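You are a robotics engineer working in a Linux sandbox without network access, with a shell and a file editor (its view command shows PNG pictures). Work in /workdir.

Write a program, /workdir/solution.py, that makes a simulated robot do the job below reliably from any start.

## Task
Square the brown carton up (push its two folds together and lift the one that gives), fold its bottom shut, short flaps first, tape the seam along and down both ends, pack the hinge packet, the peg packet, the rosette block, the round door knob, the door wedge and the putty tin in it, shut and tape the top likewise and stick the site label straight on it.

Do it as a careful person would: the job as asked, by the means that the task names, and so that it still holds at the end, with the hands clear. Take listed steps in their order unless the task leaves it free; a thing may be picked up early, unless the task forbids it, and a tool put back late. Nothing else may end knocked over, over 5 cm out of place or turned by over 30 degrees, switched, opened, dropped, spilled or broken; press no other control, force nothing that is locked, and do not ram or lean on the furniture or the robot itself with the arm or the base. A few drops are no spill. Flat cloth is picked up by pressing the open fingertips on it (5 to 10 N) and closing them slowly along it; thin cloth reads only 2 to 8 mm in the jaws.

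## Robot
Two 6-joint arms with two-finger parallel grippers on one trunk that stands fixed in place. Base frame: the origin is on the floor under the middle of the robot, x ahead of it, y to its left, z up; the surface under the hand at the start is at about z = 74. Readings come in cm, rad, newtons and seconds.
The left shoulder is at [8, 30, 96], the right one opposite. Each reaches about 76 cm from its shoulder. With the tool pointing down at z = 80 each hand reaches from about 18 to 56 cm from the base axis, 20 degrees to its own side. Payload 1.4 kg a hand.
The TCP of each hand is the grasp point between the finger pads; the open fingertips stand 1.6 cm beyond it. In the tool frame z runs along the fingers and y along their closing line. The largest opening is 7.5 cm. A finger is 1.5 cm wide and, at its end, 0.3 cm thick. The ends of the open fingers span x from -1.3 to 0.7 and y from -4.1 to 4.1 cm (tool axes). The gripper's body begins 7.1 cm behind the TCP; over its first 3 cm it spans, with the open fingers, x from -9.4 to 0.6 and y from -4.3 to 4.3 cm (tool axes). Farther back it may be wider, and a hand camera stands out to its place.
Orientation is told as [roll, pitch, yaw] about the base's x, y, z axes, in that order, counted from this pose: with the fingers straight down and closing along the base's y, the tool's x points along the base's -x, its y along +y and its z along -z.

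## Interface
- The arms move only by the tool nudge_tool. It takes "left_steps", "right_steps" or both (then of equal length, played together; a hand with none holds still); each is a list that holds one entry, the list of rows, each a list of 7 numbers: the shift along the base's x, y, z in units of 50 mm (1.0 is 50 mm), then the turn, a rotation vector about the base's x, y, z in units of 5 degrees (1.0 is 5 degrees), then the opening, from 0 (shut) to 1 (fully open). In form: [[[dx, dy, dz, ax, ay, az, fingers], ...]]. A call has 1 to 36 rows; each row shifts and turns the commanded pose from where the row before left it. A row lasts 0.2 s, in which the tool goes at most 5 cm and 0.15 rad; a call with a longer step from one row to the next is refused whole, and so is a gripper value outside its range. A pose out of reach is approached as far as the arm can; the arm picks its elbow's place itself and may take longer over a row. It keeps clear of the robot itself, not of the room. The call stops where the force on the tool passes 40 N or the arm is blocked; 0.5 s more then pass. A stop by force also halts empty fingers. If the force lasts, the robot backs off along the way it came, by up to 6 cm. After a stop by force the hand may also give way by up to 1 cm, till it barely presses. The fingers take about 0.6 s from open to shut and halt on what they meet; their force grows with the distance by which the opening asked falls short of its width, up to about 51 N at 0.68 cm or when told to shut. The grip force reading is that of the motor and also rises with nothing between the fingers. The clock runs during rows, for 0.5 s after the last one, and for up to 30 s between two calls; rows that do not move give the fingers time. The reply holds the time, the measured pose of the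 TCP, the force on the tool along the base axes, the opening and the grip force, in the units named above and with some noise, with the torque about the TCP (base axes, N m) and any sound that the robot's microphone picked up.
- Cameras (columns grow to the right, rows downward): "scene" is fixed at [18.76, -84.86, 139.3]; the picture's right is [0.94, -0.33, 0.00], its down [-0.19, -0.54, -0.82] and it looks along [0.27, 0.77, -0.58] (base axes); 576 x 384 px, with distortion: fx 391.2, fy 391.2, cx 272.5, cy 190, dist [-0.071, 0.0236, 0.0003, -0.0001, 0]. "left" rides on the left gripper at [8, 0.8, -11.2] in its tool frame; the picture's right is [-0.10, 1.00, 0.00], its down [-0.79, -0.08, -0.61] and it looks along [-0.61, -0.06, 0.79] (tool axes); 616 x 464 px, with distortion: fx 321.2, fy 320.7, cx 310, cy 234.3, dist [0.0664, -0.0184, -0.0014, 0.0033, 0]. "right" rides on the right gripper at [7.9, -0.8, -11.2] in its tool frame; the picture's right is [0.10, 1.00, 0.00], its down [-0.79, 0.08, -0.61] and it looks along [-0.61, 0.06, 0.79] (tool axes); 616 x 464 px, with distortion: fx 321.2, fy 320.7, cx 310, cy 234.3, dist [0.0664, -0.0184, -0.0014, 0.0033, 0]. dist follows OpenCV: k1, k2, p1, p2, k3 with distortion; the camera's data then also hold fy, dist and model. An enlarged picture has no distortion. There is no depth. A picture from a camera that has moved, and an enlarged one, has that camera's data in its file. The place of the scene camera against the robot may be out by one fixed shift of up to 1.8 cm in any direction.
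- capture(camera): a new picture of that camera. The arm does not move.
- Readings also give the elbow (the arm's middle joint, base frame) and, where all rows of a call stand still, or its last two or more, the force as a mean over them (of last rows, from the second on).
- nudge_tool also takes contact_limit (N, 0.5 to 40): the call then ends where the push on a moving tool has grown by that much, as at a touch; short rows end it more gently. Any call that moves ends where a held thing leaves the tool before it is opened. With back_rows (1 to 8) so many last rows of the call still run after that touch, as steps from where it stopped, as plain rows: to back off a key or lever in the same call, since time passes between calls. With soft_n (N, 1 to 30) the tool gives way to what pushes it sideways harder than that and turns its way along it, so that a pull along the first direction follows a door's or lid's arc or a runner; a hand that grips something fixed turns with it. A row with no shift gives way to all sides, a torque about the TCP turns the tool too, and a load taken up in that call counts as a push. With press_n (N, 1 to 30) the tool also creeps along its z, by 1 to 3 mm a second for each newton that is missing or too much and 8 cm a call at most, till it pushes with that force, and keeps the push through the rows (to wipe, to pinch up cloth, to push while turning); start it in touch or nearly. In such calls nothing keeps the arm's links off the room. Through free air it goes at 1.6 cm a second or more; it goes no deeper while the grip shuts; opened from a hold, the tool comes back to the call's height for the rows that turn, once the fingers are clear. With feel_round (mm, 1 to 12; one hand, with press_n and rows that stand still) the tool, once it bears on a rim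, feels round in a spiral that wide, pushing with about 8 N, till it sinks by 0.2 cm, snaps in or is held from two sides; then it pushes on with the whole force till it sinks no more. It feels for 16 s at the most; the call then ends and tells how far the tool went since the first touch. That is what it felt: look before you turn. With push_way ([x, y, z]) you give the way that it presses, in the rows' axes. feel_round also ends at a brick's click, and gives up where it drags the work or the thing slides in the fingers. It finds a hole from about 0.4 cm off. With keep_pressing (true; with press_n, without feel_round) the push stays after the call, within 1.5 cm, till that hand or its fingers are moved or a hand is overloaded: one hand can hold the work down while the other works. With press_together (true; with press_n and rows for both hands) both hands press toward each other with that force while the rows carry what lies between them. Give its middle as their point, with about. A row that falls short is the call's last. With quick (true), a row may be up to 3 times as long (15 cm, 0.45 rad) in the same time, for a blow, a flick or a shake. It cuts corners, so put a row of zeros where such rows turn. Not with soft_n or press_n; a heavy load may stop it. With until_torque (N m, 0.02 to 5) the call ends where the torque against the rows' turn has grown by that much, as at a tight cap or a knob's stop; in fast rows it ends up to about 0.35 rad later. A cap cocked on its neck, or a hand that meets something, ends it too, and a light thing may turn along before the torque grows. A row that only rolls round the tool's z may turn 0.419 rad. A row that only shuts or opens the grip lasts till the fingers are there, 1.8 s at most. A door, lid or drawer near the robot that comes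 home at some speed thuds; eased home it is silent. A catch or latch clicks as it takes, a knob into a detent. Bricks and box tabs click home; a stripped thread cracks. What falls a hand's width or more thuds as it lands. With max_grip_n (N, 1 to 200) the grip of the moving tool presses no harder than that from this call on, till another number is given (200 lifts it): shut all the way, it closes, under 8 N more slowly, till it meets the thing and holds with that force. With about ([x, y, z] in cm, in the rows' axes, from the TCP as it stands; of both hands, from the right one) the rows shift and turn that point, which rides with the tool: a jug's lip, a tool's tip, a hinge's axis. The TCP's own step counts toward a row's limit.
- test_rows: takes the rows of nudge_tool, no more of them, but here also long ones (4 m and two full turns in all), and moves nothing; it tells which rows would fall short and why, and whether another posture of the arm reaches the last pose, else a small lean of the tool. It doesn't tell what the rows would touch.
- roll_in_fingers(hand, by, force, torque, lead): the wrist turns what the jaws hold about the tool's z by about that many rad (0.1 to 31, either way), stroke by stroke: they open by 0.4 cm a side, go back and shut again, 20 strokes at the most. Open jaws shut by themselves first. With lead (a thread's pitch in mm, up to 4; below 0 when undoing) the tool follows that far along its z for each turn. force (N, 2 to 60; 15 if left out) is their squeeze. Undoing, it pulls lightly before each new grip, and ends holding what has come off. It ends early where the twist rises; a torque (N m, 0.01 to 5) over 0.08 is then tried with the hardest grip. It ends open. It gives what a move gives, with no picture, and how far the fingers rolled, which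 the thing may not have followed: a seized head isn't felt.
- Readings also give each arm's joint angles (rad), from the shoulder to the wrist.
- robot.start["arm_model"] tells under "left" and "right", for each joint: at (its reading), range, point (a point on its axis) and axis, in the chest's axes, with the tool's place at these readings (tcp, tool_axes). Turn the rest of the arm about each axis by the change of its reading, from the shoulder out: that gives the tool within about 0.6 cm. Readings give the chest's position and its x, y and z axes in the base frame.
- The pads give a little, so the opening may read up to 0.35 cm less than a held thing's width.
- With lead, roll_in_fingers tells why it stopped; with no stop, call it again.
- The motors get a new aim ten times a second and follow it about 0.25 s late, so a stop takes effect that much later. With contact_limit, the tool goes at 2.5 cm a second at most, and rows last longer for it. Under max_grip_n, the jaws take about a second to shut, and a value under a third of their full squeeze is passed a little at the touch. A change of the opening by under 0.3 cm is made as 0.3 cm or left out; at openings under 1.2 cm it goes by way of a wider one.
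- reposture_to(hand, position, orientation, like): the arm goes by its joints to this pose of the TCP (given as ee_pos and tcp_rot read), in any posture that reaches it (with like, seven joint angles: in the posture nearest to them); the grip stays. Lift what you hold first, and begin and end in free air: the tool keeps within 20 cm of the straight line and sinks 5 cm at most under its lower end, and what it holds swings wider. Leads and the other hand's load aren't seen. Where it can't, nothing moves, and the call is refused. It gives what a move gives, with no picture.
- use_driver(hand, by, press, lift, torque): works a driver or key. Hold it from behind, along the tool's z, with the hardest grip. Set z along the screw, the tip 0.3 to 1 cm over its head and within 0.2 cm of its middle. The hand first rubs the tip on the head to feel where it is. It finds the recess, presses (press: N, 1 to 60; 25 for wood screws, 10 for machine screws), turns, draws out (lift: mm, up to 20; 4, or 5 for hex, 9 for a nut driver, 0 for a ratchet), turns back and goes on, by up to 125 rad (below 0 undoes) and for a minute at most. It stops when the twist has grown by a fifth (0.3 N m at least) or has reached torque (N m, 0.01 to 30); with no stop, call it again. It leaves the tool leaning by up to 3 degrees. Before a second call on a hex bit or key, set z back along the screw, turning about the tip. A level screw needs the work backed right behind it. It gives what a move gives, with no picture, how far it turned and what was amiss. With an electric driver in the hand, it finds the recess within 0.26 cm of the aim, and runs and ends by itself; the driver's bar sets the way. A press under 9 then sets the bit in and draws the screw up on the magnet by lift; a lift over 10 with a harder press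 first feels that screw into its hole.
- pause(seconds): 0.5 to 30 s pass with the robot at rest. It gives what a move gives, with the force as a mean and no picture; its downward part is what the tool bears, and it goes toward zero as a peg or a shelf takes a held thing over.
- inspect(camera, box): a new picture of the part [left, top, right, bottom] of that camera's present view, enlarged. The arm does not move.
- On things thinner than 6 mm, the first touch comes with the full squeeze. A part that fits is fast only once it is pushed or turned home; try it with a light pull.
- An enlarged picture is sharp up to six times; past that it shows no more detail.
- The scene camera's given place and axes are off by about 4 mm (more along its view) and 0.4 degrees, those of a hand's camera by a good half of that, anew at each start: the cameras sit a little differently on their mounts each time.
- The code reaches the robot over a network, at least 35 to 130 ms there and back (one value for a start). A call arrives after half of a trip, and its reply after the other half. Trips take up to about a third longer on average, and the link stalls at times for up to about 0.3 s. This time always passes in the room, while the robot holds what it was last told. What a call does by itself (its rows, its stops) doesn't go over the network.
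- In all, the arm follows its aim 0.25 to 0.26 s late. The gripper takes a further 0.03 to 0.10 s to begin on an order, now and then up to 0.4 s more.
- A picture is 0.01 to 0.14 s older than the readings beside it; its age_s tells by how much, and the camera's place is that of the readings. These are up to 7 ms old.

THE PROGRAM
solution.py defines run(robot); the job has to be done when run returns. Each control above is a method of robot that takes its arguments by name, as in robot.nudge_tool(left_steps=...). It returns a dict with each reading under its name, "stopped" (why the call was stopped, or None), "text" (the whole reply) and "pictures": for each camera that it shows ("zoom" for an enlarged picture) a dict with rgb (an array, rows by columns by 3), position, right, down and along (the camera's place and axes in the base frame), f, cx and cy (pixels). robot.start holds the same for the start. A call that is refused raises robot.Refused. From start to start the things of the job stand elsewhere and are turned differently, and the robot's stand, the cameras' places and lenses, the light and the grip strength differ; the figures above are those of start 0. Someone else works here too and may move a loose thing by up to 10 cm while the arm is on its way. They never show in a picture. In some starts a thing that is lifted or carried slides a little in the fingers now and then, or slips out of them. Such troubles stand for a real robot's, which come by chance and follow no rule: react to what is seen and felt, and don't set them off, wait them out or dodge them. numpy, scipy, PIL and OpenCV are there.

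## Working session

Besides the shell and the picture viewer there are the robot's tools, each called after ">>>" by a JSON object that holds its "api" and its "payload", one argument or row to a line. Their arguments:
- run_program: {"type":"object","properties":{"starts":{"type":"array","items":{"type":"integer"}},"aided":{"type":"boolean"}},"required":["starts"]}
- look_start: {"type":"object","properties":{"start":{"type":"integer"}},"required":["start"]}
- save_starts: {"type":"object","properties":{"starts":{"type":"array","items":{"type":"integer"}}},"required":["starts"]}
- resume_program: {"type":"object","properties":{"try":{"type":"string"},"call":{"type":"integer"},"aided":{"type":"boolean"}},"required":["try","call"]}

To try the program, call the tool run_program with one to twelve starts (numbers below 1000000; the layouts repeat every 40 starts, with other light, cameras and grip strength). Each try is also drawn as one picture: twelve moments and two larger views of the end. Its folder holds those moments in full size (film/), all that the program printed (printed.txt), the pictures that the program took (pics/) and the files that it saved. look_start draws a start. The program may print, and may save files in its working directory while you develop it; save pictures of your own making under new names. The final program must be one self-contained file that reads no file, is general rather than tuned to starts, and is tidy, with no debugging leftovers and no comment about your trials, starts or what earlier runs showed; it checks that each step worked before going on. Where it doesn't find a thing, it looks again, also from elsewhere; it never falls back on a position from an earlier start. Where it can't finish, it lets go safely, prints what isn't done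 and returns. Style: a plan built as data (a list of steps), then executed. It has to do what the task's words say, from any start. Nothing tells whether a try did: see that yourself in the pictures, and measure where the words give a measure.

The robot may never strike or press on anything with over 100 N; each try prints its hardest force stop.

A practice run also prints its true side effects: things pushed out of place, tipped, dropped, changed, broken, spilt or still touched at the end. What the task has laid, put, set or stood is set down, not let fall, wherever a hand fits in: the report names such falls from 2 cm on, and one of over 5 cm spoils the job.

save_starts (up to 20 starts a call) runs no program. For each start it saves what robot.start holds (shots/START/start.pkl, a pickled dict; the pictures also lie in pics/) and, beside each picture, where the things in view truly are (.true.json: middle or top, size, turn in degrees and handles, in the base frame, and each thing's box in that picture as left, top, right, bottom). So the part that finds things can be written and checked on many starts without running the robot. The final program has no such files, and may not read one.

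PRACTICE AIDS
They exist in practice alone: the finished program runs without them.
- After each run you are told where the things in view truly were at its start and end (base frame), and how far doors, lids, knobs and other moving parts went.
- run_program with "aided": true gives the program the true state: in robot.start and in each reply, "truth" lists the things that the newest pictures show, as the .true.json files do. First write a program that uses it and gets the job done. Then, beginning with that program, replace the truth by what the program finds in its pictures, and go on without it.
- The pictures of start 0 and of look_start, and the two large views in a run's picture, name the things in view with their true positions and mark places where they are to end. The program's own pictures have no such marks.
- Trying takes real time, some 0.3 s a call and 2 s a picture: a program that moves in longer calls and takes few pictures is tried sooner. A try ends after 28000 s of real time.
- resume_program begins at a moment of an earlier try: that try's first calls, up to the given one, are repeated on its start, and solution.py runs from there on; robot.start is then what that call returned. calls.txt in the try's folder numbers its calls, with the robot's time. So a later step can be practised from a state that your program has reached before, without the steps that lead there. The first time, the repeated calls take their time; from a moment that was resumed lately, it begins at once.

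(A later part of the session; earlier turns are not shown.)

View /workdir/tmp/m0.png

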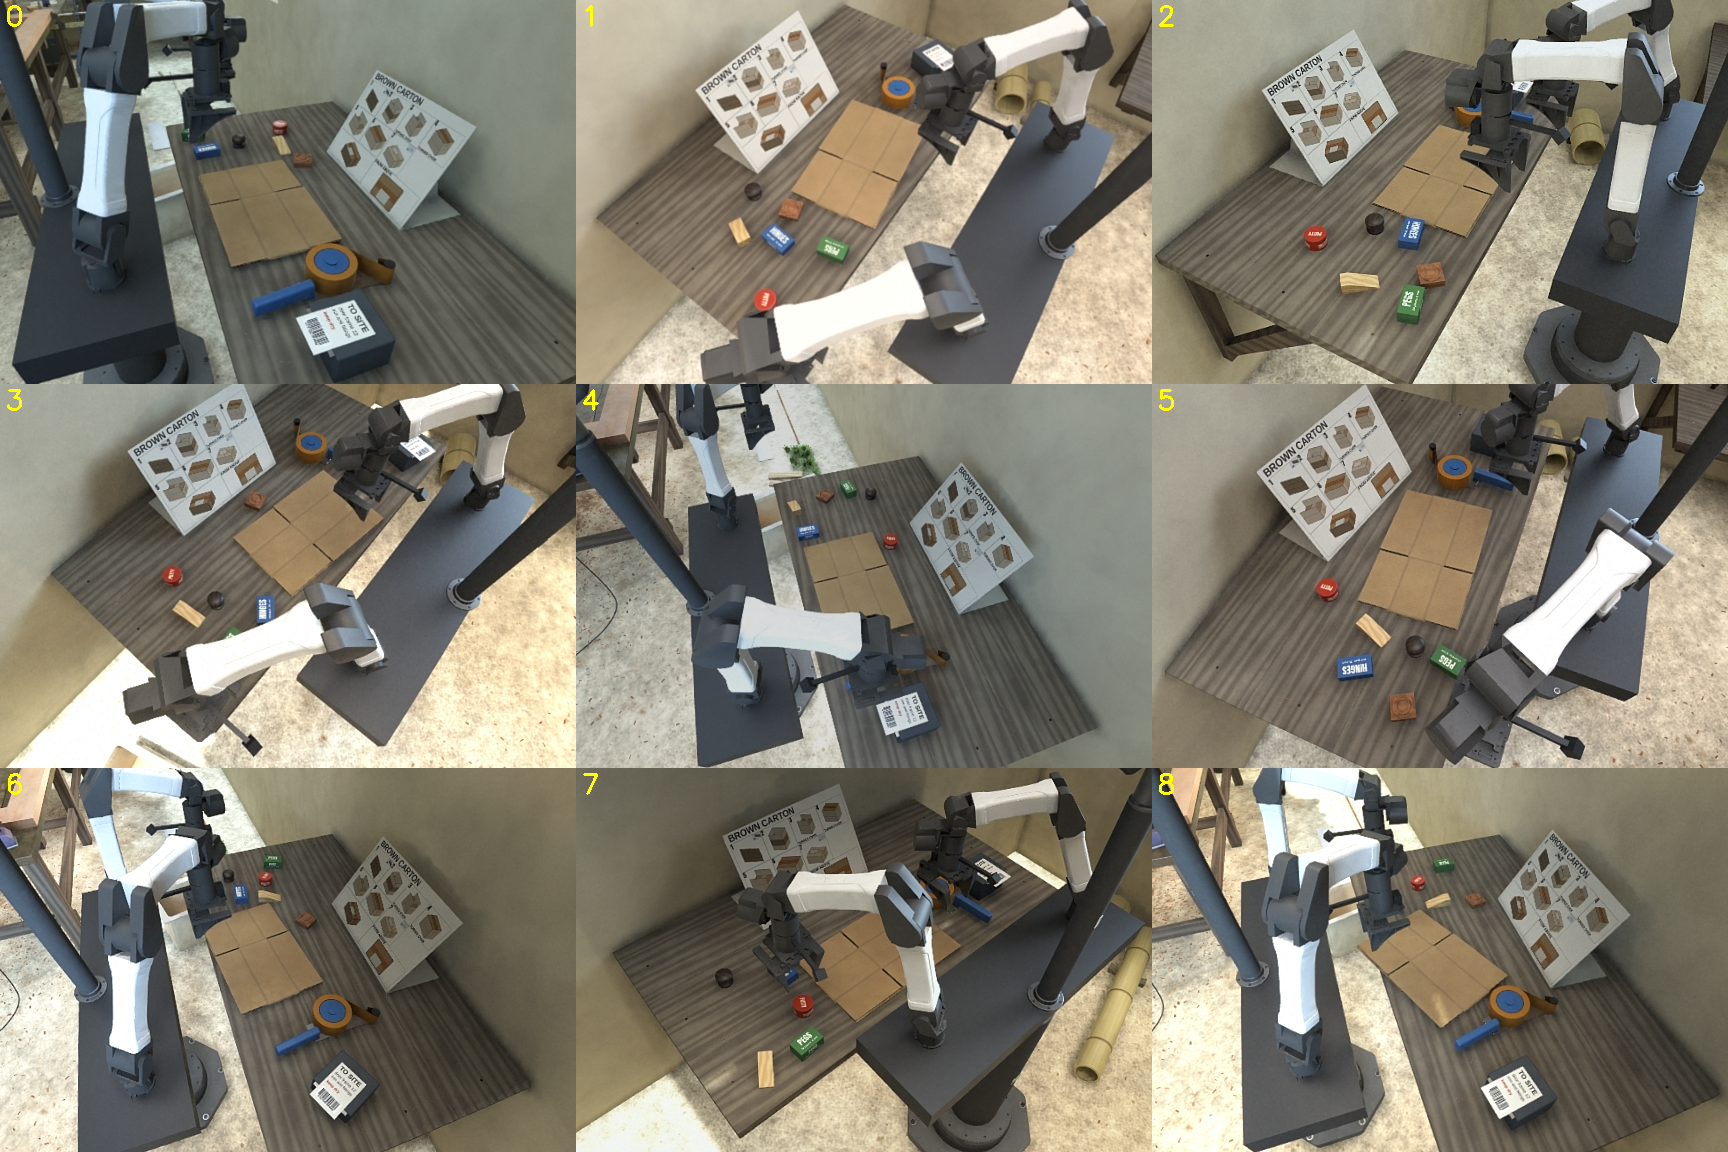

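```bash
cd /workdir; cat > solution.py <<'E'
import numpy as np
def run(robot):
    r=robot.inspect(camera='scene',box=[1040-576*1-140+0,60,480,235])
    print(r['text'])
    r=robot.inspect(camera='scene',box=[335,65,425,150])
    r=robot.inspect(camera='scene',box=[390,95,480,185])
    r=robot.inspect(camera='scene',box=[325,125,420,230])
    r=robot.inspect(camera='scene',box=[245,230,405,330])
    r=robot.inspect(camera='scene',box=[290,280,400,384])
    r=robot.inspect(camera='scene',box=[190,150,350,275])
    print(r['truth'])
    print([a for a in dir(robot) if not a.startswith('_')])
    print(robot.test_rows(right_steps=[[[3,-5,0,0,0,0,1]]])['text'])
    r=robot.nudge_tool(right_steps=[[[0.3,-0.7,0,0,0,0,1]]*8])
    print(r['text'])
    print(r.keys(), r['pictures'].keys())
E
sed -i 's/1040-576\*1-140+0/324/' solution.py
```

```text
(no output)
```

>>> {"api": "run_program", "payload": {
  "starts": [0],
  "aided": true
}}

```text
start 0: the program ran to its end; ended at 3 s after 9 calls; force stops 0; side effects: none; picture: runs/003_start0/film.png
truly, at the start (base frame, cm): brown carton middle [43.5, 4.0, 74.2], turned -90.0 degrees; hinge packet middle [35.1, 28.1, 75.4], turned -179.0 degrees; brown carton inside top [39.0, 4.0, 82.8], turned -90.0 degrees; peg packet middle [32.9, 41.0, 75.7], turned -21.0 degrees; rosette block middle [62.6, 12.4, 75.2], turned -23.0 degrees; round door knob middle [46.6, 30.4, 75.9], turned 103.0 degrees; door wedge middle [59.4, 23.2, 75.5], turned -88.0 degrees; putty tin middle [63.4, 35.5, 75.7], turned -34.0 degrees; site label middle [42.0, -50.0, 81.5], turned -90.0 degrees; brown carton back bottom flap middle [34.1, -13.0, 75.2], turned to 0.0 degrees (shut 90.0, open 0.0); brown carton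 front bottom flap middle [34.1, 4.0, 74.2], turned to 0.0 degrees (shut 90.0, open 0.0); brown carton left bottom flap middle [34.5, 7.5, 74.9], turned to 0.0 degrees (shut 90.0, open 0.0); brown carton right bottom flap middle [34.5, -16.5, 74.5], turned to -0.0 degrees (shut 90.0, open 0.0); brown carton back wall middle [43.5, -13.0, 75.2], turned to 178.0 degrees (shut 90.0, open 0.0); brown carton left wall middle [43.5, 7.5, 74.9], turned to 2.0 degrees (shut 90.0, open 0.0); brown carton right wall middle [43.5, -16.5, 74.5], turned to 2.0 degrees (shut 90.0, open 0.0)
truly, at the end (base frame, cm): brown carton middle [43.5, 4.0, 74.2], turned -90.0 degrees; hinge packet middle [35.1, 28.1, 75.4], turned -179.0 degrees; brown carton inside top [39.0, 4.0, 82.8], turned -90.0 degrees; peg packet middle [32.9, 41.0, 75.7], turned -21.0 degrees; rosette block middle [62.6, 12.4, 75.2], turned -23.0 degrees; round door knob middle [46.6, 30.4, 75.9], turned 103.0 degrees; door wedge middle [59.4, 23.2, 75.5], turned -88.0 degrees; putty tin middle [63.4, 35.5, 75.7], turned -34.0 degrees; site label middle [42.0, -50.0, 81.5], turned -90.0 degrees; blue tape gun middle [45.9, -35.3, 76.9], turned 5.0 degrees; brown carton right bottom flap middle [34.5, -16.5, 74.5], turned to -0.0 degrees (shut 90.0, open 0.0); brown carton right wall middle [43.5, -16.5, 74.5], turned to 2.0 degrees (shut 90.0, open 0.0); label feeder middle [44.6, -50.0, 77.7], turned -90.0 degrees; brown carton left bottom flap middle [34.5, 7.5, 74.9], turned to 0.0 degrees (shut 90.0, open 0.0); brown carton back wall middle [43.5, -13.0, 75.2], turned to 178.0 degrees (shut 90.0, open 0.0); brown carton back bottom flap middle [34.1, -13.0, 75.2], turned to 0.0 degrees (shut 90.0, open 0.0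)
truly, parts that move: brown carton back bottom flap turns from 90 (shut) to 0 (open) degrees: 0 at the start, 0 to 0 on the way, 0 at the end; brown carton front bottom flap turns from 90 (shut) to 0 (open) degrees: 0 at the start, 0 to 0 on the way, 0 at the end; brown carton left bottom flap turns from 90 (shut) to 0 (open) degrees: 0 at the start, 0 to 0 on the way, 0 at the end; brown carton right bottom flap turns from 90 (shut) to 0 (open) degrees: -0 at the start, -0 to -0 on the way, -0 at the end; brown carton back wall turns from 90 (shut) to 0 (open) degrees: 178 at the start, 178 to 178 on the way, 178 at the end; brown carton left wall turns from 90 (shut) to 0 (open) degrees: 2 at the start, 2 to 2 on the way, 2 at the end; brown carton right wall turns from 90 (shut) to 0 (open) degrees: 2 at the start, 2 to 2 on the way, 2 at the end
38.4, -13.0, 75.2], 'now': 0.0, 'shut_open': [90.0, 0.0]}, {'name': 'brown carton front bottom flap', 'centre': [34.1, 4.0, 74.2], 'handles': [[30.6, 7.9, 74.2]], 'moves': 'turns', 'axis': [0.0, 1.0, 0.0], 'pivot': [38.4, 4.0, 74.2], 'now': 0.0, 'shut_open': [90.0, 0.0]}, {'name': 'brown carton left bottom flap', 'centre': [34.5, 7.5, 74.9], 'handles': [[31.0, 4.8, 75.0]], 'moves': 'turns', 'axis': [0.0, -1.0, 0.03], 'pivot': [38.8, 7.5, 74.9], 'now': 0.0, 'shut_open': [90.0, 0.0]}, {'name': 'brown carton right bottom flap', 'centre': [34.5, -16.5, 74.5], 'handles': [[31.0, -13.8, 74.4]], 'moves': 'turns', 'axis': [0.0, 1.0, -0.03], 'pivot': [38.8, -16.5, 74.5], 'now': -0.0, 'shut_open': [90.0, 0.0]}, {'name': 'brown carton back wall', 'centre': [43.5, -13.0, 75.2], 'moves': 'turns', 'axis': [-1.0, 0.0, 0.0], 'pivot': [43.5, -25.0, 75.0], 'now': 178.0, 'shut_open': [90.0, 0.0]}, {'name': 'brown carton left wall', 'centre':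 [43.5, 7.5, 74.9], 'moves': 'turns', 'axis': [-1.0, 0.0, 0.0], 'pivot': [43.5, -1.0, 75.0], 'now': 2.0, 'shut_open': [90.0, 0.0]}, {'name': 'brown carton right wall', 'centre': [43.5, -16.5, 74.5], 'moves': 'turns', 'axis': [-1.0, 0.0, 0.0], 'pivot': [43.5, -8.0, 74.3], 'now': 2.0, 'shut_open': [90.0, 0.0]}]
['Refused', 'start']
every row is in reach
t: 2.9
left_ee_pos: [35.35, 29.49, 95.71]
left_tcp_rot: [0.007, -0.003, -0.002]
left_contact_force: [-0.4, -0.5, 0.2]
left_moment: [-0.01, 0.02, 0.0]
left_opening: 7.5
left_gripper_force: 0.0
left_joint angles: [0.019, 0.248, 0.0, 1.635, 1.253, 1.578, 0.017]
left_elbow: [14.51, 29.8, 121.61]
right_ee_pos: [38.8, -30.76, 99.6]
right_tcp_rot: [-0.002, -0.012, -0.019]
right_contact_force: [-2.7, -1.3, -1.5]
right_moment: [0.04, -0.01, -0.04]
right_opening: 7.5
right_gripper_force: 0.0
right_joint angles: [-0.023, 0.384, 0.0, 1.299, 1.445, 1.573, -0.002]
right_elbow: [17.91, -30.29, 120.49]
right joints allow a turn about the tool's z of: [2.094, -2.094]
chest position: [0.01, 0.01, 96.02]
chest axes: [[1.0, 0.0, 0.0], [0.0, 1.0, 0.0001], [0.0, -0.0001, 1.0]]
dict_keys(['stopped', 'text', 't', 'left_ee_pos', 'left_tcp_rot', 'left_contact_force', 'left_moment', 'left_opening', 'left_gripper_force', 'left_joint angles', 'left_elbow', 'right_ee_pos', 'right_tcp_rot', 'right_contact_force', 'right_moment', 'right_opening', 'right_gripper_force', 'right_joint angles', 'right_elbow', "right joints allow a turn about the tool's z of", 'chest position', 'chest axes', 'truth', 'pictures']) dict_keys([])
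```

```bash
cd /workdir; ls -R runs/003_start0; cat runs/003_start0/calls.txt; cat runs/003_start0/pics/*zoom*.json | head -c 700; python3 - <<'E'
import cv2,glob,numpy as np
fs=sorted(glob.glob('runs/003_start0/pics/*.png'))
for f in fs: print(f,cv2.imread(f).shape)
E
```

```text
runs/003_start0:
calls.txt
film
film.png
pics
printed.txt
solution.py

runs/003_start0/film:
00_0s.png
01_0s.png
02_0s.png
03_0s.png
04_0s.png
05_0s.png
06_3s.png
07_3s.png
08_3s.png
09_3s.png
10_3s.png
11_3s.png

runs/003_start0/pics:
000_left.json
000_left.png
000_right.json
000_right.png
000_scene.json
000_scene.png
001_zoom.json
001_zoom.png
002_zoom.json
002_zoom.png
003_zoom.json
003_zoom.png
004_zoom.json
004_zoom.png
005_zoom.json
005_zoom.png
006_zoom.json
006_zoom.png
007_zoom.json
007_zoom.png
1 0.1 s inspect
2 0.2 s inspect
3 0.3 s inspect
4 0.3 s inspect
5 0.5 s inspect
6 0.5 s inspect
7 0.6 s inspect
8 0.7 s test_rows
9 2.9 s nudge_tool
{"position": [18.76, -84.86, 139.3], "right": [0.9433, -0.3319, 0.0], "down": [-0.1909, -0.5426, -0.818], "along": [0.2715, 0.7717, -0.5752], "f": 837.8, "cx": 4.6, "cy": 285.7, "age_s": 0.065}{"position": [18.76, -84.86, 139.3], "right": [0.9433, -0.3319, 0.0], "down": [-0.1909, -0.5426, -0.818], "along": [0.2715, 0.7717, -0.5752], "f": 1723.2, "cx": -192.0, "cy": 560.5, "age_s": 0.098}{"position": [18.76, -84.86, 139.3], "right": [0.9433, -0.3319, 0.0], "down": [-0.1909, -0.5426, -0.818], "along": [0.2715, 0.7717, -0.5752], "f": 1629.0, "cx": -400.3, "cy": 404.9, "age_s": 0.064}{"position": [18.76, -84.86, 139.3], "right": [0.9433, -0.3319, 0.0], "down": [-0.1909, -0.5426, -0.818], "along"runs/003_start0/pics/000_left.png (464, 616, 3)
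runs/003_start0/pics/000_right.png (464, 616, 3)
runs/003_start0/pics/000_scene.png (384, 576, 3)
runs/003_start0/pics/001_zoom.png (384, 576, 3)
runs/003_start0/pics/002_zoom.png (384, 576, 3)
runs/003_start0/pics/003_zoom.png (384, 576, 3)
runs/003_start0/pics/004_zoom.png (384, 576, 3)
runs/003_start0/pics/005_zoom.png (384, 576, 3)
runs/003_start0/pics/006_zoom.png (384, 576, 3)
runs/003_start0/pics/007_zoom.png (384, 576, 3)
```

```bash
cd /workdir; cat > tmp/mont.py <<'E'
import sys,cv2,numpy as np,os
def mont(files,cols,out,w=None,label=True):
    ims=[]
    for f in files:
        im=cv2.imread(f) if isinstance(f,str) else f
        if w: im=cv2.resize(im,(w,int(im.shape[0]*w/im.shape[1])),interpolation=cv2.INTER_AREA)
        if label and isinstance(f,str): cv2.putText(im,os.path.basename(f)[:-4],(4,16),0,0.55,(0,255,255),1,cv2.LINE_AA)
        ims.append(im)
    H=max(i.shape[0] for i in ims);W=max(i.shape[1] for i in ims)
    rows=(len(ims)+cols-1)//cols
    o=np.zeros((rows*H,cols*W,3),np.uint8)
    for k,i in enumerate(ims):
        o[k//cols*H:k//cols*H+i.shape[0],k%cols*W:k%cols*W+i.shape[1]]=i
    cv2.imwrite(out,o)
if __name__=='__main__':
    cols=int(sys.argv[1]); w=int(sys.argv[2]) or None
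    mont(sys.argv[3:],cols,'/workdir/tmp/m.png',w)
E
python3 tmp/mont.py 3 0 runs/003_start0/pics/00[2-7]_zoom.png
```

```text
(no output)
```

View /workdir/tmp/m.png

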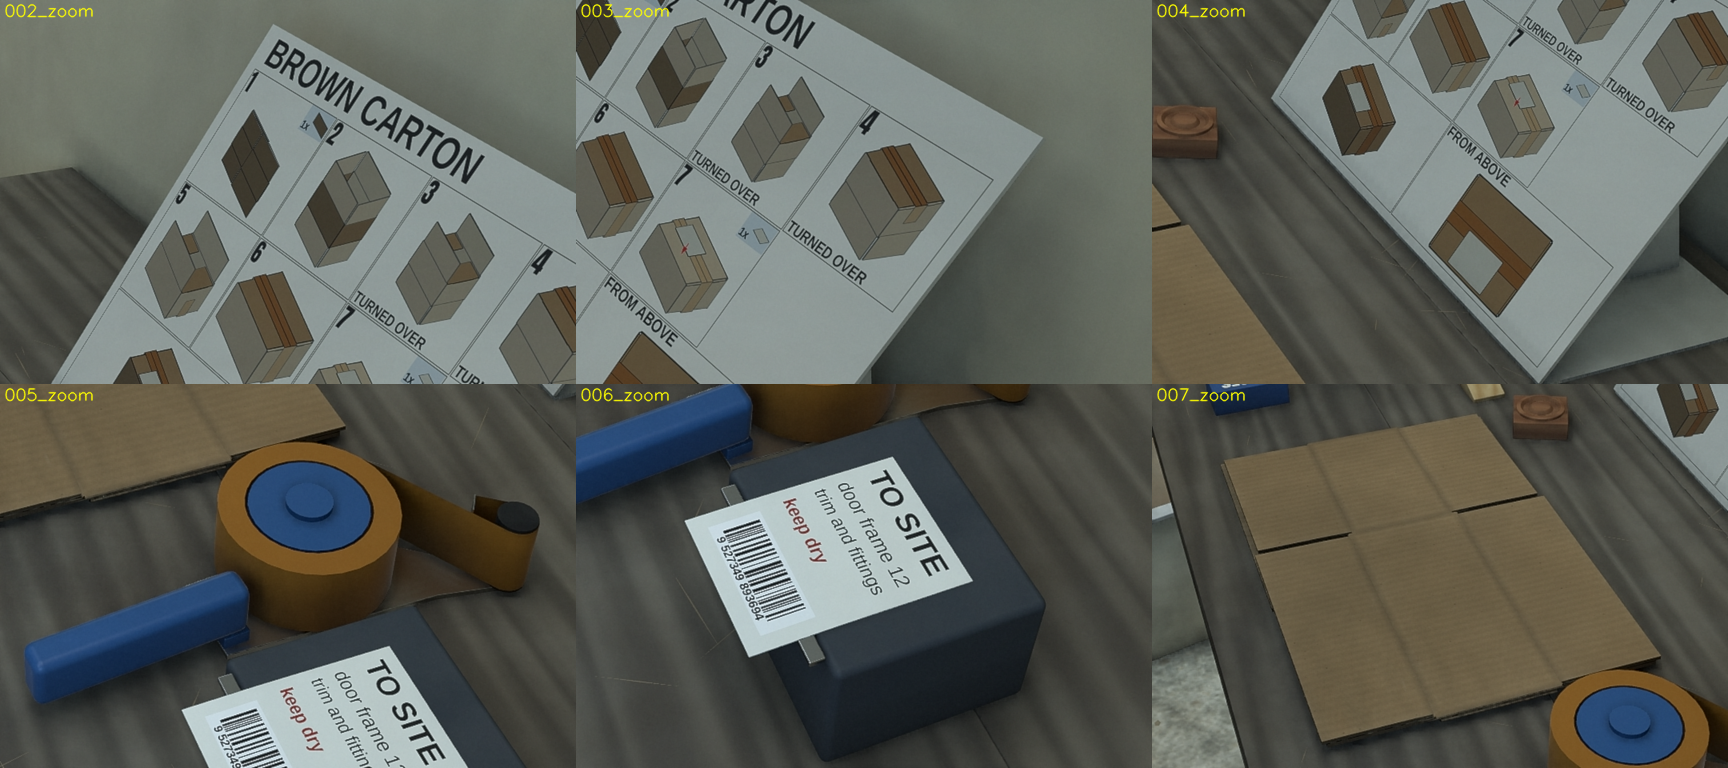

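```bash
cd /workdir; mkdir -p dev
python3 - <<'E'
import pickle,numpy as np
np.set_printoptions(precision=3,suppress=True)
from scipy.spatial.transform import Rotation as Ro
for i in (0,1,5):
  s=pickle.load(open(f'shots/{i}/start.pkl','rb'))
  for h in ('left','right'):
    m=s['arm_model'][h]
    P=np.array(m['point']);A=np.array(m['axis']);q=np.array(m['at'])
    # bring to zero config
    tcp=np.array(m['tcp']);R=np.array(m['tool_axes']).T
    tgt=np.array([0,0,0,np.pi/2,np.pi/2,np.pi/2,0])
    for j in range(7):
        if j==2: continue
        Rj=Ro.from_rotvec(A[j]/np.linalg.norm(A[j])*(tgt[j]-q[j])).as_matrix()
        for k in range(j+1,7):
            P[k]=P[j]+Rj@(P[k]-P[j]);A[k]=Rj@A[k]
        tcp=P[j]+Rj@(tcp-P[j]);R=Rj@R
    if i==0: print(h,'\n',np.hstack([P,A]))
    print(tcp,R.ravel())
E
```

```text
left 
 [[ 6.    30.    -4.09   0.     0.    -1.   ]
 [ 8.    29.999  0.     0.     1.     0.   ]
 [ 8.    29.999  0.     0.     0.     0.   ]
 [ 7.998 29.995 26.4    0.     1.    -0.   ]
 [32.507 29.992 32.397  0.     1.    -0.   ]
 [36.449 29.999 25.002  1.    -0.     0.   ]
 [32.504 29.996 21.467 -0.     0.     1.   ]]
[28.102 29.998  8.374] [-1. -0.  0.  0.  1. -0. -0. -0. -1.]
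right 
 [[  6.    -30.     -4.09    0.      0.      1.   ]
 [  8.002 -29.997  -0.     -0.      1.      0.   ]
 [  8.002 -29.997  -0.      0.      0.      0.   ]
 [  8.007 -29.998  26.398  -0.      1.     -0.   ]
 [ 32.501 -29.998  32.395  -0.      1.     -0.   ]
 [ 36.454 -29.993  24.995  -1.     -0.     -0.   ]
 [ 32.504 -30.002  21.475  -0.      0.     -1.   ]]
[ 28.098 -29.995   8.369] [-1. -0. -0. -0.  1.  0. -0.  0. -1.]
[28.102 30.005  8.374] [-1.  0.  0.  0.  1.  0. -0.  0. -1.]
[ 28.099 -30.      8.365] [-1.  0. -0.  0.  1.  0.  0.  0. -1.]
[28.098 29.999  8.373] [-1.  0. -0.  0.  1.  0. -0.  0. -1.]
[ 28.093 -30.004   8.377] [-1. -0.  0. -0.  1. -0. -0. -0. -1.]
```

```bash
cd /workdir; cat > dev/lib.py <<'E'
import time
import numpy as np
import cv2
from scipy.spatial.transform import Rotation as Rot
np.set_printoptions(precision=2, suppress=True, linewidth=160)

TABLE = 74.0
HANDS = ('left', 'right')
DOWN = np.diag([-1.0, 1.0, -1.0])
X, Y, Z = np.eye(3)


def vec(*a):
    return np.array(a, float)


def unit(v):
    v = np.asarray(v, float)
    return v / np.linalg.norm(v)


def turn(axis, deg):
    return Rot.from_rotvec(unit(axis) * np.radians(deg)).as_matrix()


def rpy(roll=0.0, pitch=0.0, yaw=0.0):
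    return Rot.from_euler('xyz', [roll, pitch, yaw], degrees=True).as_matrix() @ DOWN


def frame(z, y):
    z = unit(z)
    x = unit(np.cross(y, z))
    return np.column_stack([x, np.cross(z, x), z])


def rotvec(R):
    return Rot.from_matrix(R).as_rotvec()


LIMITS = np.array([[-2.58, 3.01], [-1.53, 2.05], [0.04, 3.05], [-1.535, 1.535], [0.04, 3.10], [-2.055, 2.055]])


def joints(hand, p, R):
    """Joint angles for a tool pose and their least distance from a limit (rad; below 0: out of reach)."""
    s = 1.0 if hand == 'left' else -1.0
    w = p - R @ vec(4.4, 0, 16.63) - vec(6, 30 * s, 96)
    az = np.arctan2(w[1], w[0])
    L = turn(Z, -np.degrees(az)) @ R
    side = np.arcsin(np.clip(L[1, 2], -1, 1))
    pitch = np.arctan2(-L[2, 2], L[0, 2])
    if pitch < -2.0:
        pitch += 2 * np.pi
    M = (turn(Y, np.degrees(pitch) - 90) @ turn(X, np.degrees(side))).T @ L @ DOWN
    roll = np.arctan2(M[1, 0], M[0, 0])
    r, h = np.hypot(w[0], w[1]) - 2 - 7.4 * np.cos(pitch), w[2] + 7.4 * np.sin(pitch)
    d, a, b = np.hypot(r, h), 26.4, np.hypot(24.5, 6.0)
    bend = np.arccos(np.clip((d * d - a * a - b * b) / (2 * a * b), -1, 1))
    q2 = np.arctan2(r, h) - np.arctan2(b * np.sin(bend), a + b * np.cos(bend))
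    q3 = bend + np.arctan2(6.0, 24.5)
    q = vec(-s * az, q2, q3, pitch - q2 - q3 + np.pi / 2, np.pi / 2 + s * side, s * roll)
    margin = min(np.min(q - LIMITS[:, 0]), np.min(LIMITS[:, 1] - q), (a + b - d) / 5.0)
    return q, margin


class Bot:
    def __init__(self, robot):
        self.robot = robot
        self.take(robot.start)
        self.cmd = {h: self.pose(h) for h in HANDS}
        self.grip = {h: min(1.0, self.r[h + '_opening'] / 7.5) for h in HANDS}

    def take(self, reply):
        if 'left_ee_pos' in reply:
            self.r = reply
        if reply.get('truth'):
            self.truth = {t['name']: t for t in reply['truth']}
        return reply

    def pose(self, h):
        return np.array(self.r[h + '_ee_pos']), Rot.from_euler('xyz', self.r[h + '_tcp_rot']).as_matrix() @ DOWN

    def force(self, h):
        return np.array(self.r[h + '_contact_force'])

    def rows(self, h, way, step, turn_step):
        p, R = self.cmd[h]
        g = self.grip[h]
        legs = []
        for w in way:
            p2 = p if w[0] is None else np.asarray(w[0], float)
            R2 = R if len(w) < 2 or w[1] is None else w[1]
            g2 = g if len(w) < 3 or w[2] is None else w[2]
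            legs.append((p2 - p, rotvec(R2 @ R.T), g, g2))
            p, R, g = p2, R2, g2
        return legs

    def move(self, left=None, right=None, step=3.0, turn_step=0.14, rest=0, **opt):
        ways = {h: w for h, w in (('left', left), ('right', right)) if w is not None}
        legs = {h: self.rows(h, w, step, turn_step) for h, w in ways.items()}
        rows = {h: [] for h in ways}
        for k in range(max(len(l) for l in legs.values())):
            n = max(max(1, int(np.ceil(max(np.linalg.norm(l[k][0]) / step, np.linalg.norm(l[k][1]) / turn_step) - 1e-6)))
                    for l in legs.values() if k < len(l))
            for h, l in legs.items():
                d, rv, g, g2 = l[k] if k < len(l) else (np.zeros(3), np.zeros(3), l[-1][3], l[-1][3])
                rows[h] += [[*(d / n / 5), *(np.degrees(rv) / n / 5), g2]] * n
        for h in rows:
            rows[h] += [[0, 0, 0, 0, 0, 0, rows[h][-1][6]]] * rest
        total = len(next(iter(rows.values())))
        size = int(np.ceil(total / np.ceil(total / 36)))
        for i in range(0, total, size):
            part = {h: [[float(v) for v in r] for r in rr[i:i + size]] for h, rr in rows.items()}
            r = self.take(self.robot.nudge_tool(**{h + '_steps': [rr] for h, rr in part.items()}, **opt))
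            for h, rr in part.items():
                p, R = self.cmd[h]
                for row in rr:
                    p, R = p + 5 * vec(*row[:3]), Rot.from_rotvec(np.radians(5) * vec(*row[3:6])).as_matrix() @ R
                self.cmd[h], self.grip[h] = (p, R), rr[-1][6]
                if r['stopped']:
                    self.cmd[h] = self.pose(h)
            if r['stopped']:
                break
        return self.r

    def go(self, h, *way, **opt):
        return self.move(**{h: list(way)}, **opt)

    def look(self, cam):
        return self.take(self.robot.capture(camera=cam))['pictures'][cam]

    def zoom(self, cam, box):
        return self.take(self.robot.inspect(camera=cam, box=[int(v) for v in box]))['pictures']['zoom']

    def show(self, tag='', hands=HANDS):
        for h in hands:
            p, R = self.pose(h)
            print(f"[{tag}] t={self.r['t']:.1f} {h[0]} p={p} dp={p - self.cmd[h][0]} dR={np.degrees(rotvec(R @ self.cmd[h][1].T))} F={self.force(h)} "
                  f"op={self.r[h + '_opening']} gf={self.r[h + '_gripper_force']} {self.r['stopped'] or ''}")


def cam_pose(target, direction, dist, up_yaw=0.0):
    """Tool pose at which the hand camera looks at target along direction from dist."""
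    a = unit(direction)
    right = unit(np.cross(Z, a)) if abs(a[2]) < 0.98 else turn(Z, up_yaw) @ Y
    C = np.column_stack([right, np.cross(a, right), a])
    T = np.column_stack([vec(0, 1, 0), vec(-0.79, 0, -0.613), vec(-0.613, 0, 0.79)])
    R = Rot.from_matrix(C @ T.T).as_matrix()
    return np.asarray(target, float) - a * dist - R @ vec(8, 0, -11.2), R

E
cat > dev/mk.sh <<'E'
#!/bin/bash
cd /workdir; cat dev/lib.py "$@" > solution.py; python3 -m py_compile solution.py && echo built
E
chmod +x dev/mk.sh
cat > dev/e1.py <<'E'
def run(robot):
    b=Bot(robot)
    for h in HANDS: print(joints(h,*b.pose(h)), b.r[h+'_joint angles'])
    t0=time.time()
    def v(h,p,R):
        print('ik',joints(h,vec(*p),R))
        b.go(h,(vec(*p),R)); b.show('v',[h]); return b.look(h)
    v('left',(42,12,100),rpy(0,-50,-10))
    b.zoom('left',[100,0,520,315])
    v('left',(30,35,100),rpy())
    v('right',(44,-35,92),rpy(0,-5,0))
    v('right',(50,-35,88),rpy(0,-5,0))
    v('right',(58,-35,86),rpy(0,-25,0))
    v('right',(54,-28,86),rpy(0,-15,-70))
    v('right',(54,-36,86),rpy(0,-15,70))
    v('right',(30,-35,86),rpy(0,-25,0))
    v('right',(30,-50,86),rpy(0,-35,0))
    for i in range(3):
        b.go('right',(vec(30,-30,90),rpy())); b.show('a',['right'])
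        b.go('right',(vec(40,-10,90),rpy())); b.show('b',['right'])
    print(time.time()-t0)
    print(b.r['text'])
E
dev/mk.sh dev/e1.py
```

```text
built
```

>>> {"api": "run_program", "payload": {
  "starts": [0]
}}

```text
start 0: the program ran to its end; ended at 35 s after 25 calls; force stops 0; side effects: none; picture: runs/004_start0/film.png
truly, at the start (base frame, cm): brown carton middle [43.5, 4.0, 74.2], turned -90.0 degrees; hinge packet middle [35.1, 28.1, 75.4], turned -179.0 degrees; brown carton inside top [39.0, 4.0, 82.8], turned -90.0 degrees; peg packet middle [32.9, 41.0, 75.7], turned -21.0 degrees; rosette block middle [62.6, 12.4, 75.2], turned -23.0 degrees; round door knob middle [46.6, 30.4, 75.9], turned 103.0 degrees; door wedge middle [59.4, 23.2, 75.5], turned -88.0 degrees; putty tin middle [63.4, 35.5, 75.7], turned -34.0 degrees; site label middle [42.0, -50.0, 81.5], turned -90.0 degrees; brown carton back bottom flap middle [34.1, -13.0, 75.2], turned to 0.0 degrees (shut 90.0, open 0.0); brown carton front bottom flap middle [34.1, 4.0, 74.2], turned to 0.0 degrees (shut 90.0, open 0.0); brown carton left bottom flap middle [34.5, 7.5, 74.9], turned to 0.0 degrees (shut 90.0, open 0.0); brown carton right bottom flap middle [34.5, -16.5, 74.5], turned to -0.0 degrees (shut 90.0, open 0.0); brown carton back wall middle [43.5, -13.0, 75.2], turned to 178.0 degrees (shut 90.0, open 0.0); brown carton left wall middle [43.5, 7.5, 74.9], turned to 2.0 degrees (shut 90.0, open 0.0); brown carton right wall middle [43.5, -16.5, 74.5], turned to 2.0 degrees (shut 90.0, open 0.0)
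truly, at the end (base frame, cm): brown carton middle [43.5, 4.0, 74.2], turned -90.0 degrees; hinge packet middle [35.1, 28.1, 75.4], turned -179.0 degrees; brown carton inside top [39.0, 4.0, 82.8], turned -90.0 degrees; peg packet middle [32.9, 41.0, 75.7], turned -21.0 degrees; rosette block middle [62.6, 12.4, 75.2], turned -23.0 degrees; round door knob middle [46.6, 30.4, 75.9], turned 103.0 degrees; door wedge middle [59.4, 23.2, 75.5], turned -88.0 degrees; putty tin middle [63.4, 35.5, 75.7], turned -34.0 degrees; site label middle [42.0, -50.0, 81.5], turned -90.0 degrees; brown carton back wall middle [43.5, -13.0, 75.2], turned to 178.0 degrees (shut 90.0, open 0.0); brown carton back bottom flap middle [34.1, -13.0, 75.2], turned to 0.0 degrees (shut 90.0, open 0.0); brown carton right wall middle [43.5, -16.5, 74.5], turned to 2.0 degrees (shut 90.0, open 0.0); brown carton right bottom flap middle [34.5, -16.5, 74.5], turned to -0.0 degrees (shut 90.0, open 0.0); brown carton back top flap middle [52.9, -13.0, 75.2], turned to 0.0 degrees (shut 90.0, open 0.0); brown carton front bottom flap middle [34.1, 4.0, 74.2], turned to 0.0 degrees (shut 90.0, open 0.0); brown carton left wall middle [43.5, 7.5, 74.9], turned to 2.0 degrees (shut 90.0, open 0.0)
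truly, parts that move: brown carton back bottom flap turns from 90 (shut) to 0 (open) degrees: 0 at the start, 0 to 0 on the way, 0 at the end; brown carton front bottom flap turns from 90 (shut) to 0 (open) degrees: 0 at the start, 0 to 0 on the way, 0 at the end; brown carton left bottom flap turns from 90 (shut) to 0 (open) degrees: 0 at the start, 0 to 0 on the way, 0 at the end; brown carton right bottom flap turns from 90 (shut) to 0 (open) degrees: -0 at the start, -0 to -0 on the way, -0 at the end; brown carton back wall turns from 90 (shut) to 0 (open) degrees: 178 at the start, 178 to 178 on the way, 178 at the end; brown carton left wall turns from 90 (shut) to 0 (open) degrees: 2 at the start, 2 to 2 on the way, 2 at the end; brown carton right wall turns from 90 (shut) to 0 (open) degrees: 2 at the start, 2 to 2 on the way, 2 at the end; brown carton left top flap turns from 90 (shut) to 0 (open) degrees: 0 at the start, 0 to 0 on the way, 0 at the end
.3  0.2 -2. ] op=7.5 gf=0.1 
ik (array([-0.1 ,  0.82,  1.17,  0.72,  1.53, -0.09]), np.float64(0.8143418339200488))
[v] t=10.6 r p=[ 57.07 -35.47  86.72] dp=[-0.93 -0.47  0.72] dR=[-0.84  2.02 -0.2 ] F=[0.2 0.3 1.4] op=7.5 gf=0.0 
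ik (array([0.04, 0.88, 1.02, 1.16, 1.82, 1.25]), np.float64(0.37587011009080307))
[v] t=13.1 r p=[ 54.27 -27.95  86.55] dp=[0.27 0.05 0.55] dR=[ 0.51 -1.35  2.89] F=[-5.4 -0.6 -1.4] op=7.5 gf=0.1 
ik (array([-0.13,  0.9 ,  0.97,  1.2 ,  1.32, -1.34]), np.float64(0.33208778904945024))
[v] t=17.4 r p=[ 54.34 -35.87  86.51] dp=[0.34 0.13 0.51] dR=[-1.   -0.86 -2.7 ] F=[-4.9  0.6 -0.8] op=7.5 gf=0.0 
ik (array([-0.23, -0.21,  2.53,  0.4 ,  1.47, -0.21]), np.float64(0.522835526594621))
[v] t=20.0 r p=[ 30.06 -34.71  85.91] dp=[ 0.06  0.29 -0.09] dR=[0.45 1.   2.33] F=[ 2.1 -0.4  0.1] op=7.5 gf=0.1 
ik (array([-0.84,  0.02,  2.36,  0.32,  1.13, -0.74]), np.float64(0.6920809593989725))
[v] t=21.7 r p=[ 29.16 -49.42  85.55] dp=[-0.84  0.58 -0.45] dR=[ 0.47  2.1  -2.12] F=[-1.2  2.3  1. ] op=7.5 gf=0.0 
[a] t=23.9 r p=[ 30.43 -29.92  89.69] dp=[ 0.43  0.08 -0.31] dR=[ 0.95 -2.16  2.02] F=[-2.9  0.7 -1. ] op=7.5 gf=0.0 
[b] t=26.1 r p=[40.13 -9.86 90.22] dp=[0.13 0.14 0.22] dR=[ 1.21 -0.97  0.81] F=[-5.  -2.8 -2. ] op=7.5 gf=0.0 
[a] t=28.4 r p=[ 30.08 -29.58  89.91] dp=[ 0.08  0.42 -0.09] dR=[-0.22  1.09 -1.49] F=[ 3.1 -0.9  0.1] op=7.5 gf=0.1 
[b] t=30.6 r p=[40.34 -9.8  90.26] dp=[0.34 0.2  0.26] dR=[ 1.45 -1.48  1.05] F=[-2.8 -1.3 -0.5] op=7.5 gf=0.1 
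[a] t=32.8 r p=[ 30.01 -29.53  89.9 ] dp=[ 0.01  0.47 -0.1 ] dR=[-0.16  1.21 -1.49] F=[ 2.5 -0.2  0.3] op=7.5 gf=0.1 
[b] t=35.0 r p=[40.32 -9.86 90.27] dp=[0.32 0.14 0.27] dR=[ 1.39 -1.48  1.05] F=[-3.3 -1.5 -1.6] op=7.5 gf=0.1 
16.45796251296997
t: 35.0
left_ee_pos: [29.98, 34.96, 99.97]
left_tcp_rot: [0.0, -0.009, 0.005]
left_contact_force: [-1.8, -1.6, -0.5]
left_moment: [0.0, -0.05, 0.02]
left_opening: 7.5
left_gripper_force: 0.0
left_joint angles: [-0.175, 0.054, 0.0, 1.691, 1.388, 1.569, -0.169]
left_elbow: [9.39, 30.59, 122.39]
right_ee_pos: [40.32, -9.86, 90.27]
right_tcp_rot: [0.024, -0.026, 0.018]
right_contact_force: [-3.3, -1.5, -1.6]
right_moment: [-0.02, -0.01, 0.04]
right_opening: 7.5
right_gripper_force: 0.1
right_joint angles: [0.476, 0.641, 0.0, 1.281, 1.185, 1.562, 0.459]
right_elbow: [21.82, -21.8, 117.2]
right joints allow a turn about the tool's z of: [1.571, -2.618]
chest position: [0.01, 0.02, 96.02]
chest axes: [[1.0, 0.0, 0.0], [0.0, 1.0, 0.0], [0.0, 0.0, 1.0]]
```

```bash
cd /workdir; d=$(ls -d runs/* | tail -1); cat $d/printed.txt | head -50; ls $d/pics/*.png
```

```text
(array([0.02, 0.25, 1.63, 1.26, 1.58, 0.02]), np.float64(0.2798732248223095)) [0.019, 0.248, 0.0, 1.635, 1.253, 1.578, 0.017]
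(array([0.82, 0.39, 1.3 , 1.45, 1.56, 0.8 ]), np.float64(0.08295016980252545)) [0.817, 0.386, 0.0, 1.299, 1.452, 1.559, 0.803]
ik (array([ 0.56, -0.06,  2.  ,  0.36,  1.86,  0.25]), np.float64(1.0455037336389799))
[v] t=2.0 l p=[41.26 12.1  98.85] dp=[-0.74  0.1  -1.15] dR=[ 1.04  3.98 -1.39] F=[ 2.8 -2.4  1.3] op=7.5 gf=0.1 
ik (array([-0.17,  0.06,  1.68,  1.4 ,  1.57, -0.17]), np.float64(0.13761050490406657))
[v] t=4.6 l p=[30.34 34.79 99.73] dp=[ 0.34 -0.21 -0.27] dR=[ 0.13 -1.49  1.26] F=[-2.8 -0.6 -2.2] op=7.5 gf=0.1 
ik (array([-0.12,  0.54,  1.37,  1.15,  1.56, -0.12]), np.float64(0.3852261771639778))
[v] t=7.9 r p=[ 43.26 -34.9   92.27] dp=[-0.74  0.1   0.27] dR=[-0.79  0.48 -1.38] F=[-4.1  0.6 -1.1] op=7.5 gf=0.1 
ik (array([-0.11,  0.82,  1.05,  1.18,  1.56, -0.11]), np.float64(0.35460119282166747))
[v] t=9.3 r p=[ 49.95 -35.57  88.31] dp=[-0.05 -0.57  0.31] dR=[-0.8  -1.07 -0.25] F=[-4.3  0.2 -2. ] op=7.5 gf=0.1 
ik (array([-0.1 ,  0.82,  1.17,  0.72,  1.53, -0.09]), np.float64(0.8143418339200488))
[v] t=10.6 r p=[ 57.07 -35.47  86.72] dp=[-0.93 -0.47  0.72] dR=[-0.84  2.02 -0.2 ] F=[0.2 0.3 1.4] op=7.5 gf=0.0 
ik (array([0.04, 0.88, 1.02, 1.16, 1.82, 1.25]), np.float64(0.37587011009080307))
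[v] t=13.1 r p=[ 54.27 -27.95  86.55] dp=[0.27 0.05 0.55] dR=[ 0.51 -1.35  2.89] F=[-5.4 -0.6 -1.4] op=7.5 gf=0.1 
ik (array([-0.13,  0.9 ,  0.97,  1.2 ,  1.32, -1.34]), np.float64(0.33208778904945024))
[v] t=17.4 r p=[ 54.34 -35.87  86.51] dp=[0.34 0.13 0.51] dR=[-1.   -0.86 -2.7 ] F=[-4.9  0.6 -0.8] op=7.5 gf=0.0 
ik (array([-0.23, -0.21,  2.53,  0.4 ,  1.47, -0.21]), np.float64(0.522835526594621))
[v] t=20.0 r p=[ 30.06 -34.71  85.91] dp=[ 0.06  0.29 -0.09] dR=[0.45 1.   2.33] F=[ 2.1 -0.4  0.1] op=7.5 gf=0.1 
ik (array([-0.84,  0.02,  2.36,  0.32,  1.13, -0.74]), np.float64(0.6920809593989725))
[v] t=21.7 r p=[ 29.16 -49.42  85.55] dp=[-0.84  0.58 -0.45] dR=[ 0.47  2.1  -2.12] F=[-1.2  2.3  1. ] op=7.5 gf=0.0 
[a] t=23.9 r p=[ 30.43 -29.92  89.69] dp=[ 0.43  0.08 -0.31] dR=[ 0.95 -2.16  2.02] F=[-2.9  0.7 -1. ] op=7.5 gf=0.0 
[b] t=26.1 r p=[40.13 -9.86 90.22] dp=[0.13 0.14 0.22] dR=[ 1.21 -0.97  0.81] F=[-5.  -2.8 -2. ] op=7.5 gf=0.0 
[a] t=28.4 r p=[ 30.08 -29.58  89.91] dp=[ 0.08  0.42 -0.09] dR=[-0.22  1.09 -1.49] F=[ 3.1 -0.9  0.1] op=7.5 gf=0.1 
[b] t=30.6 r p=[40.34 -9.8  90.26] dp=[0.34 0.2  0.26] dR=[ 1.45 -1.48  1.05] F=[-2.8 -1.3 -0.5] op=7.5 gf=0.1 
[a] t=32.8 r p=[ 30.01 -29.53  89.9 ] dp=[ 0.01  0.47 -0.1 ] dR=[-0.16  1.21 -1.49] F=[ 2.5 -0.2  0.3] op=7.5 gf=0.1 
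[b] t=35.0 r p=[40.32 -9.86 90.27] dp=[0.32 0.14 0.27] dR=[ 1.39 -1.48  1.05] F=[-3.3 -1.5 -1.6] op=7.5 gf=0.1 
16.45796251296997
t: 35.0
left_ee_pos: [29.98, 34.96, 99.97]
left_tcp_rot: [0.0, -0.009, 0.005]
left_contact_force: [-1.8, -1.6, -0.5]
left_moment: [0.0, -0.05, 0.02]
left_opening: 7.5
left_gripper_force: 0.0
left_joint angles: [-0.175, 0.054, 0.0, 1.691, 1.388, 1.569, -0.169]
left_elbow: [9.39, 30.59, 122.39]
right_ee_pos: [40.32, -9.86, 90.27]
right_tcp_rot: [0.024, -0.026, 0.018]
right_contact_force: [-3.3, -1.5, -1.6]
right_moment: [-0.02, -0.01, 0.04]
right_opening: 7.5
right_gripper_force: 0.1
right_joint angles: [0.476, 0.641, 0.0, 1.281, 1.185, 1.562, 0.459]
right_elbow: [21.82, -21.8, 117.2]
right joints allow a turn about the tool's z of: [1.571, -2.618]
chest position: [0.01, 0.02, 96.02]
chest axes: [[1.0, 0.0, 0.0], [0.0, 1.0, 0.0], [0.0, 0.0, 1.0]]
runs/004_start0/pics/000_left.png
runs/004_start0/pics/000_right.png
runs/004_start0/pics/000_scene.png
runs/004_start0/pics/002_left.png
runs/004_start0/pics/003_zoom.png
runs/004_start0/pics/005_left.png
runs/004_start0/pics/008_right.png
runs/004_start0/pics/010_right.png
runs/004_start0/pics/012_right.png
runs/004_start0/pics/015_right.png
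runs/004_start0/pics/017_right.png
runs/004_start0/pics/020_right.png
runs/004_start0/pics/022_right.png
```

```bash
cd /workdir; d=runs/004_start0/pics; python3 tmp/mont.py 3 0 $d/003_zoom.png $d/008_right.png $d/010_right.png $d/012_right.png $d/015_right.png $d/017_right.png $d/020_right.png $d/022_right.png $d/005_left.png
```

```text
(no output)
```

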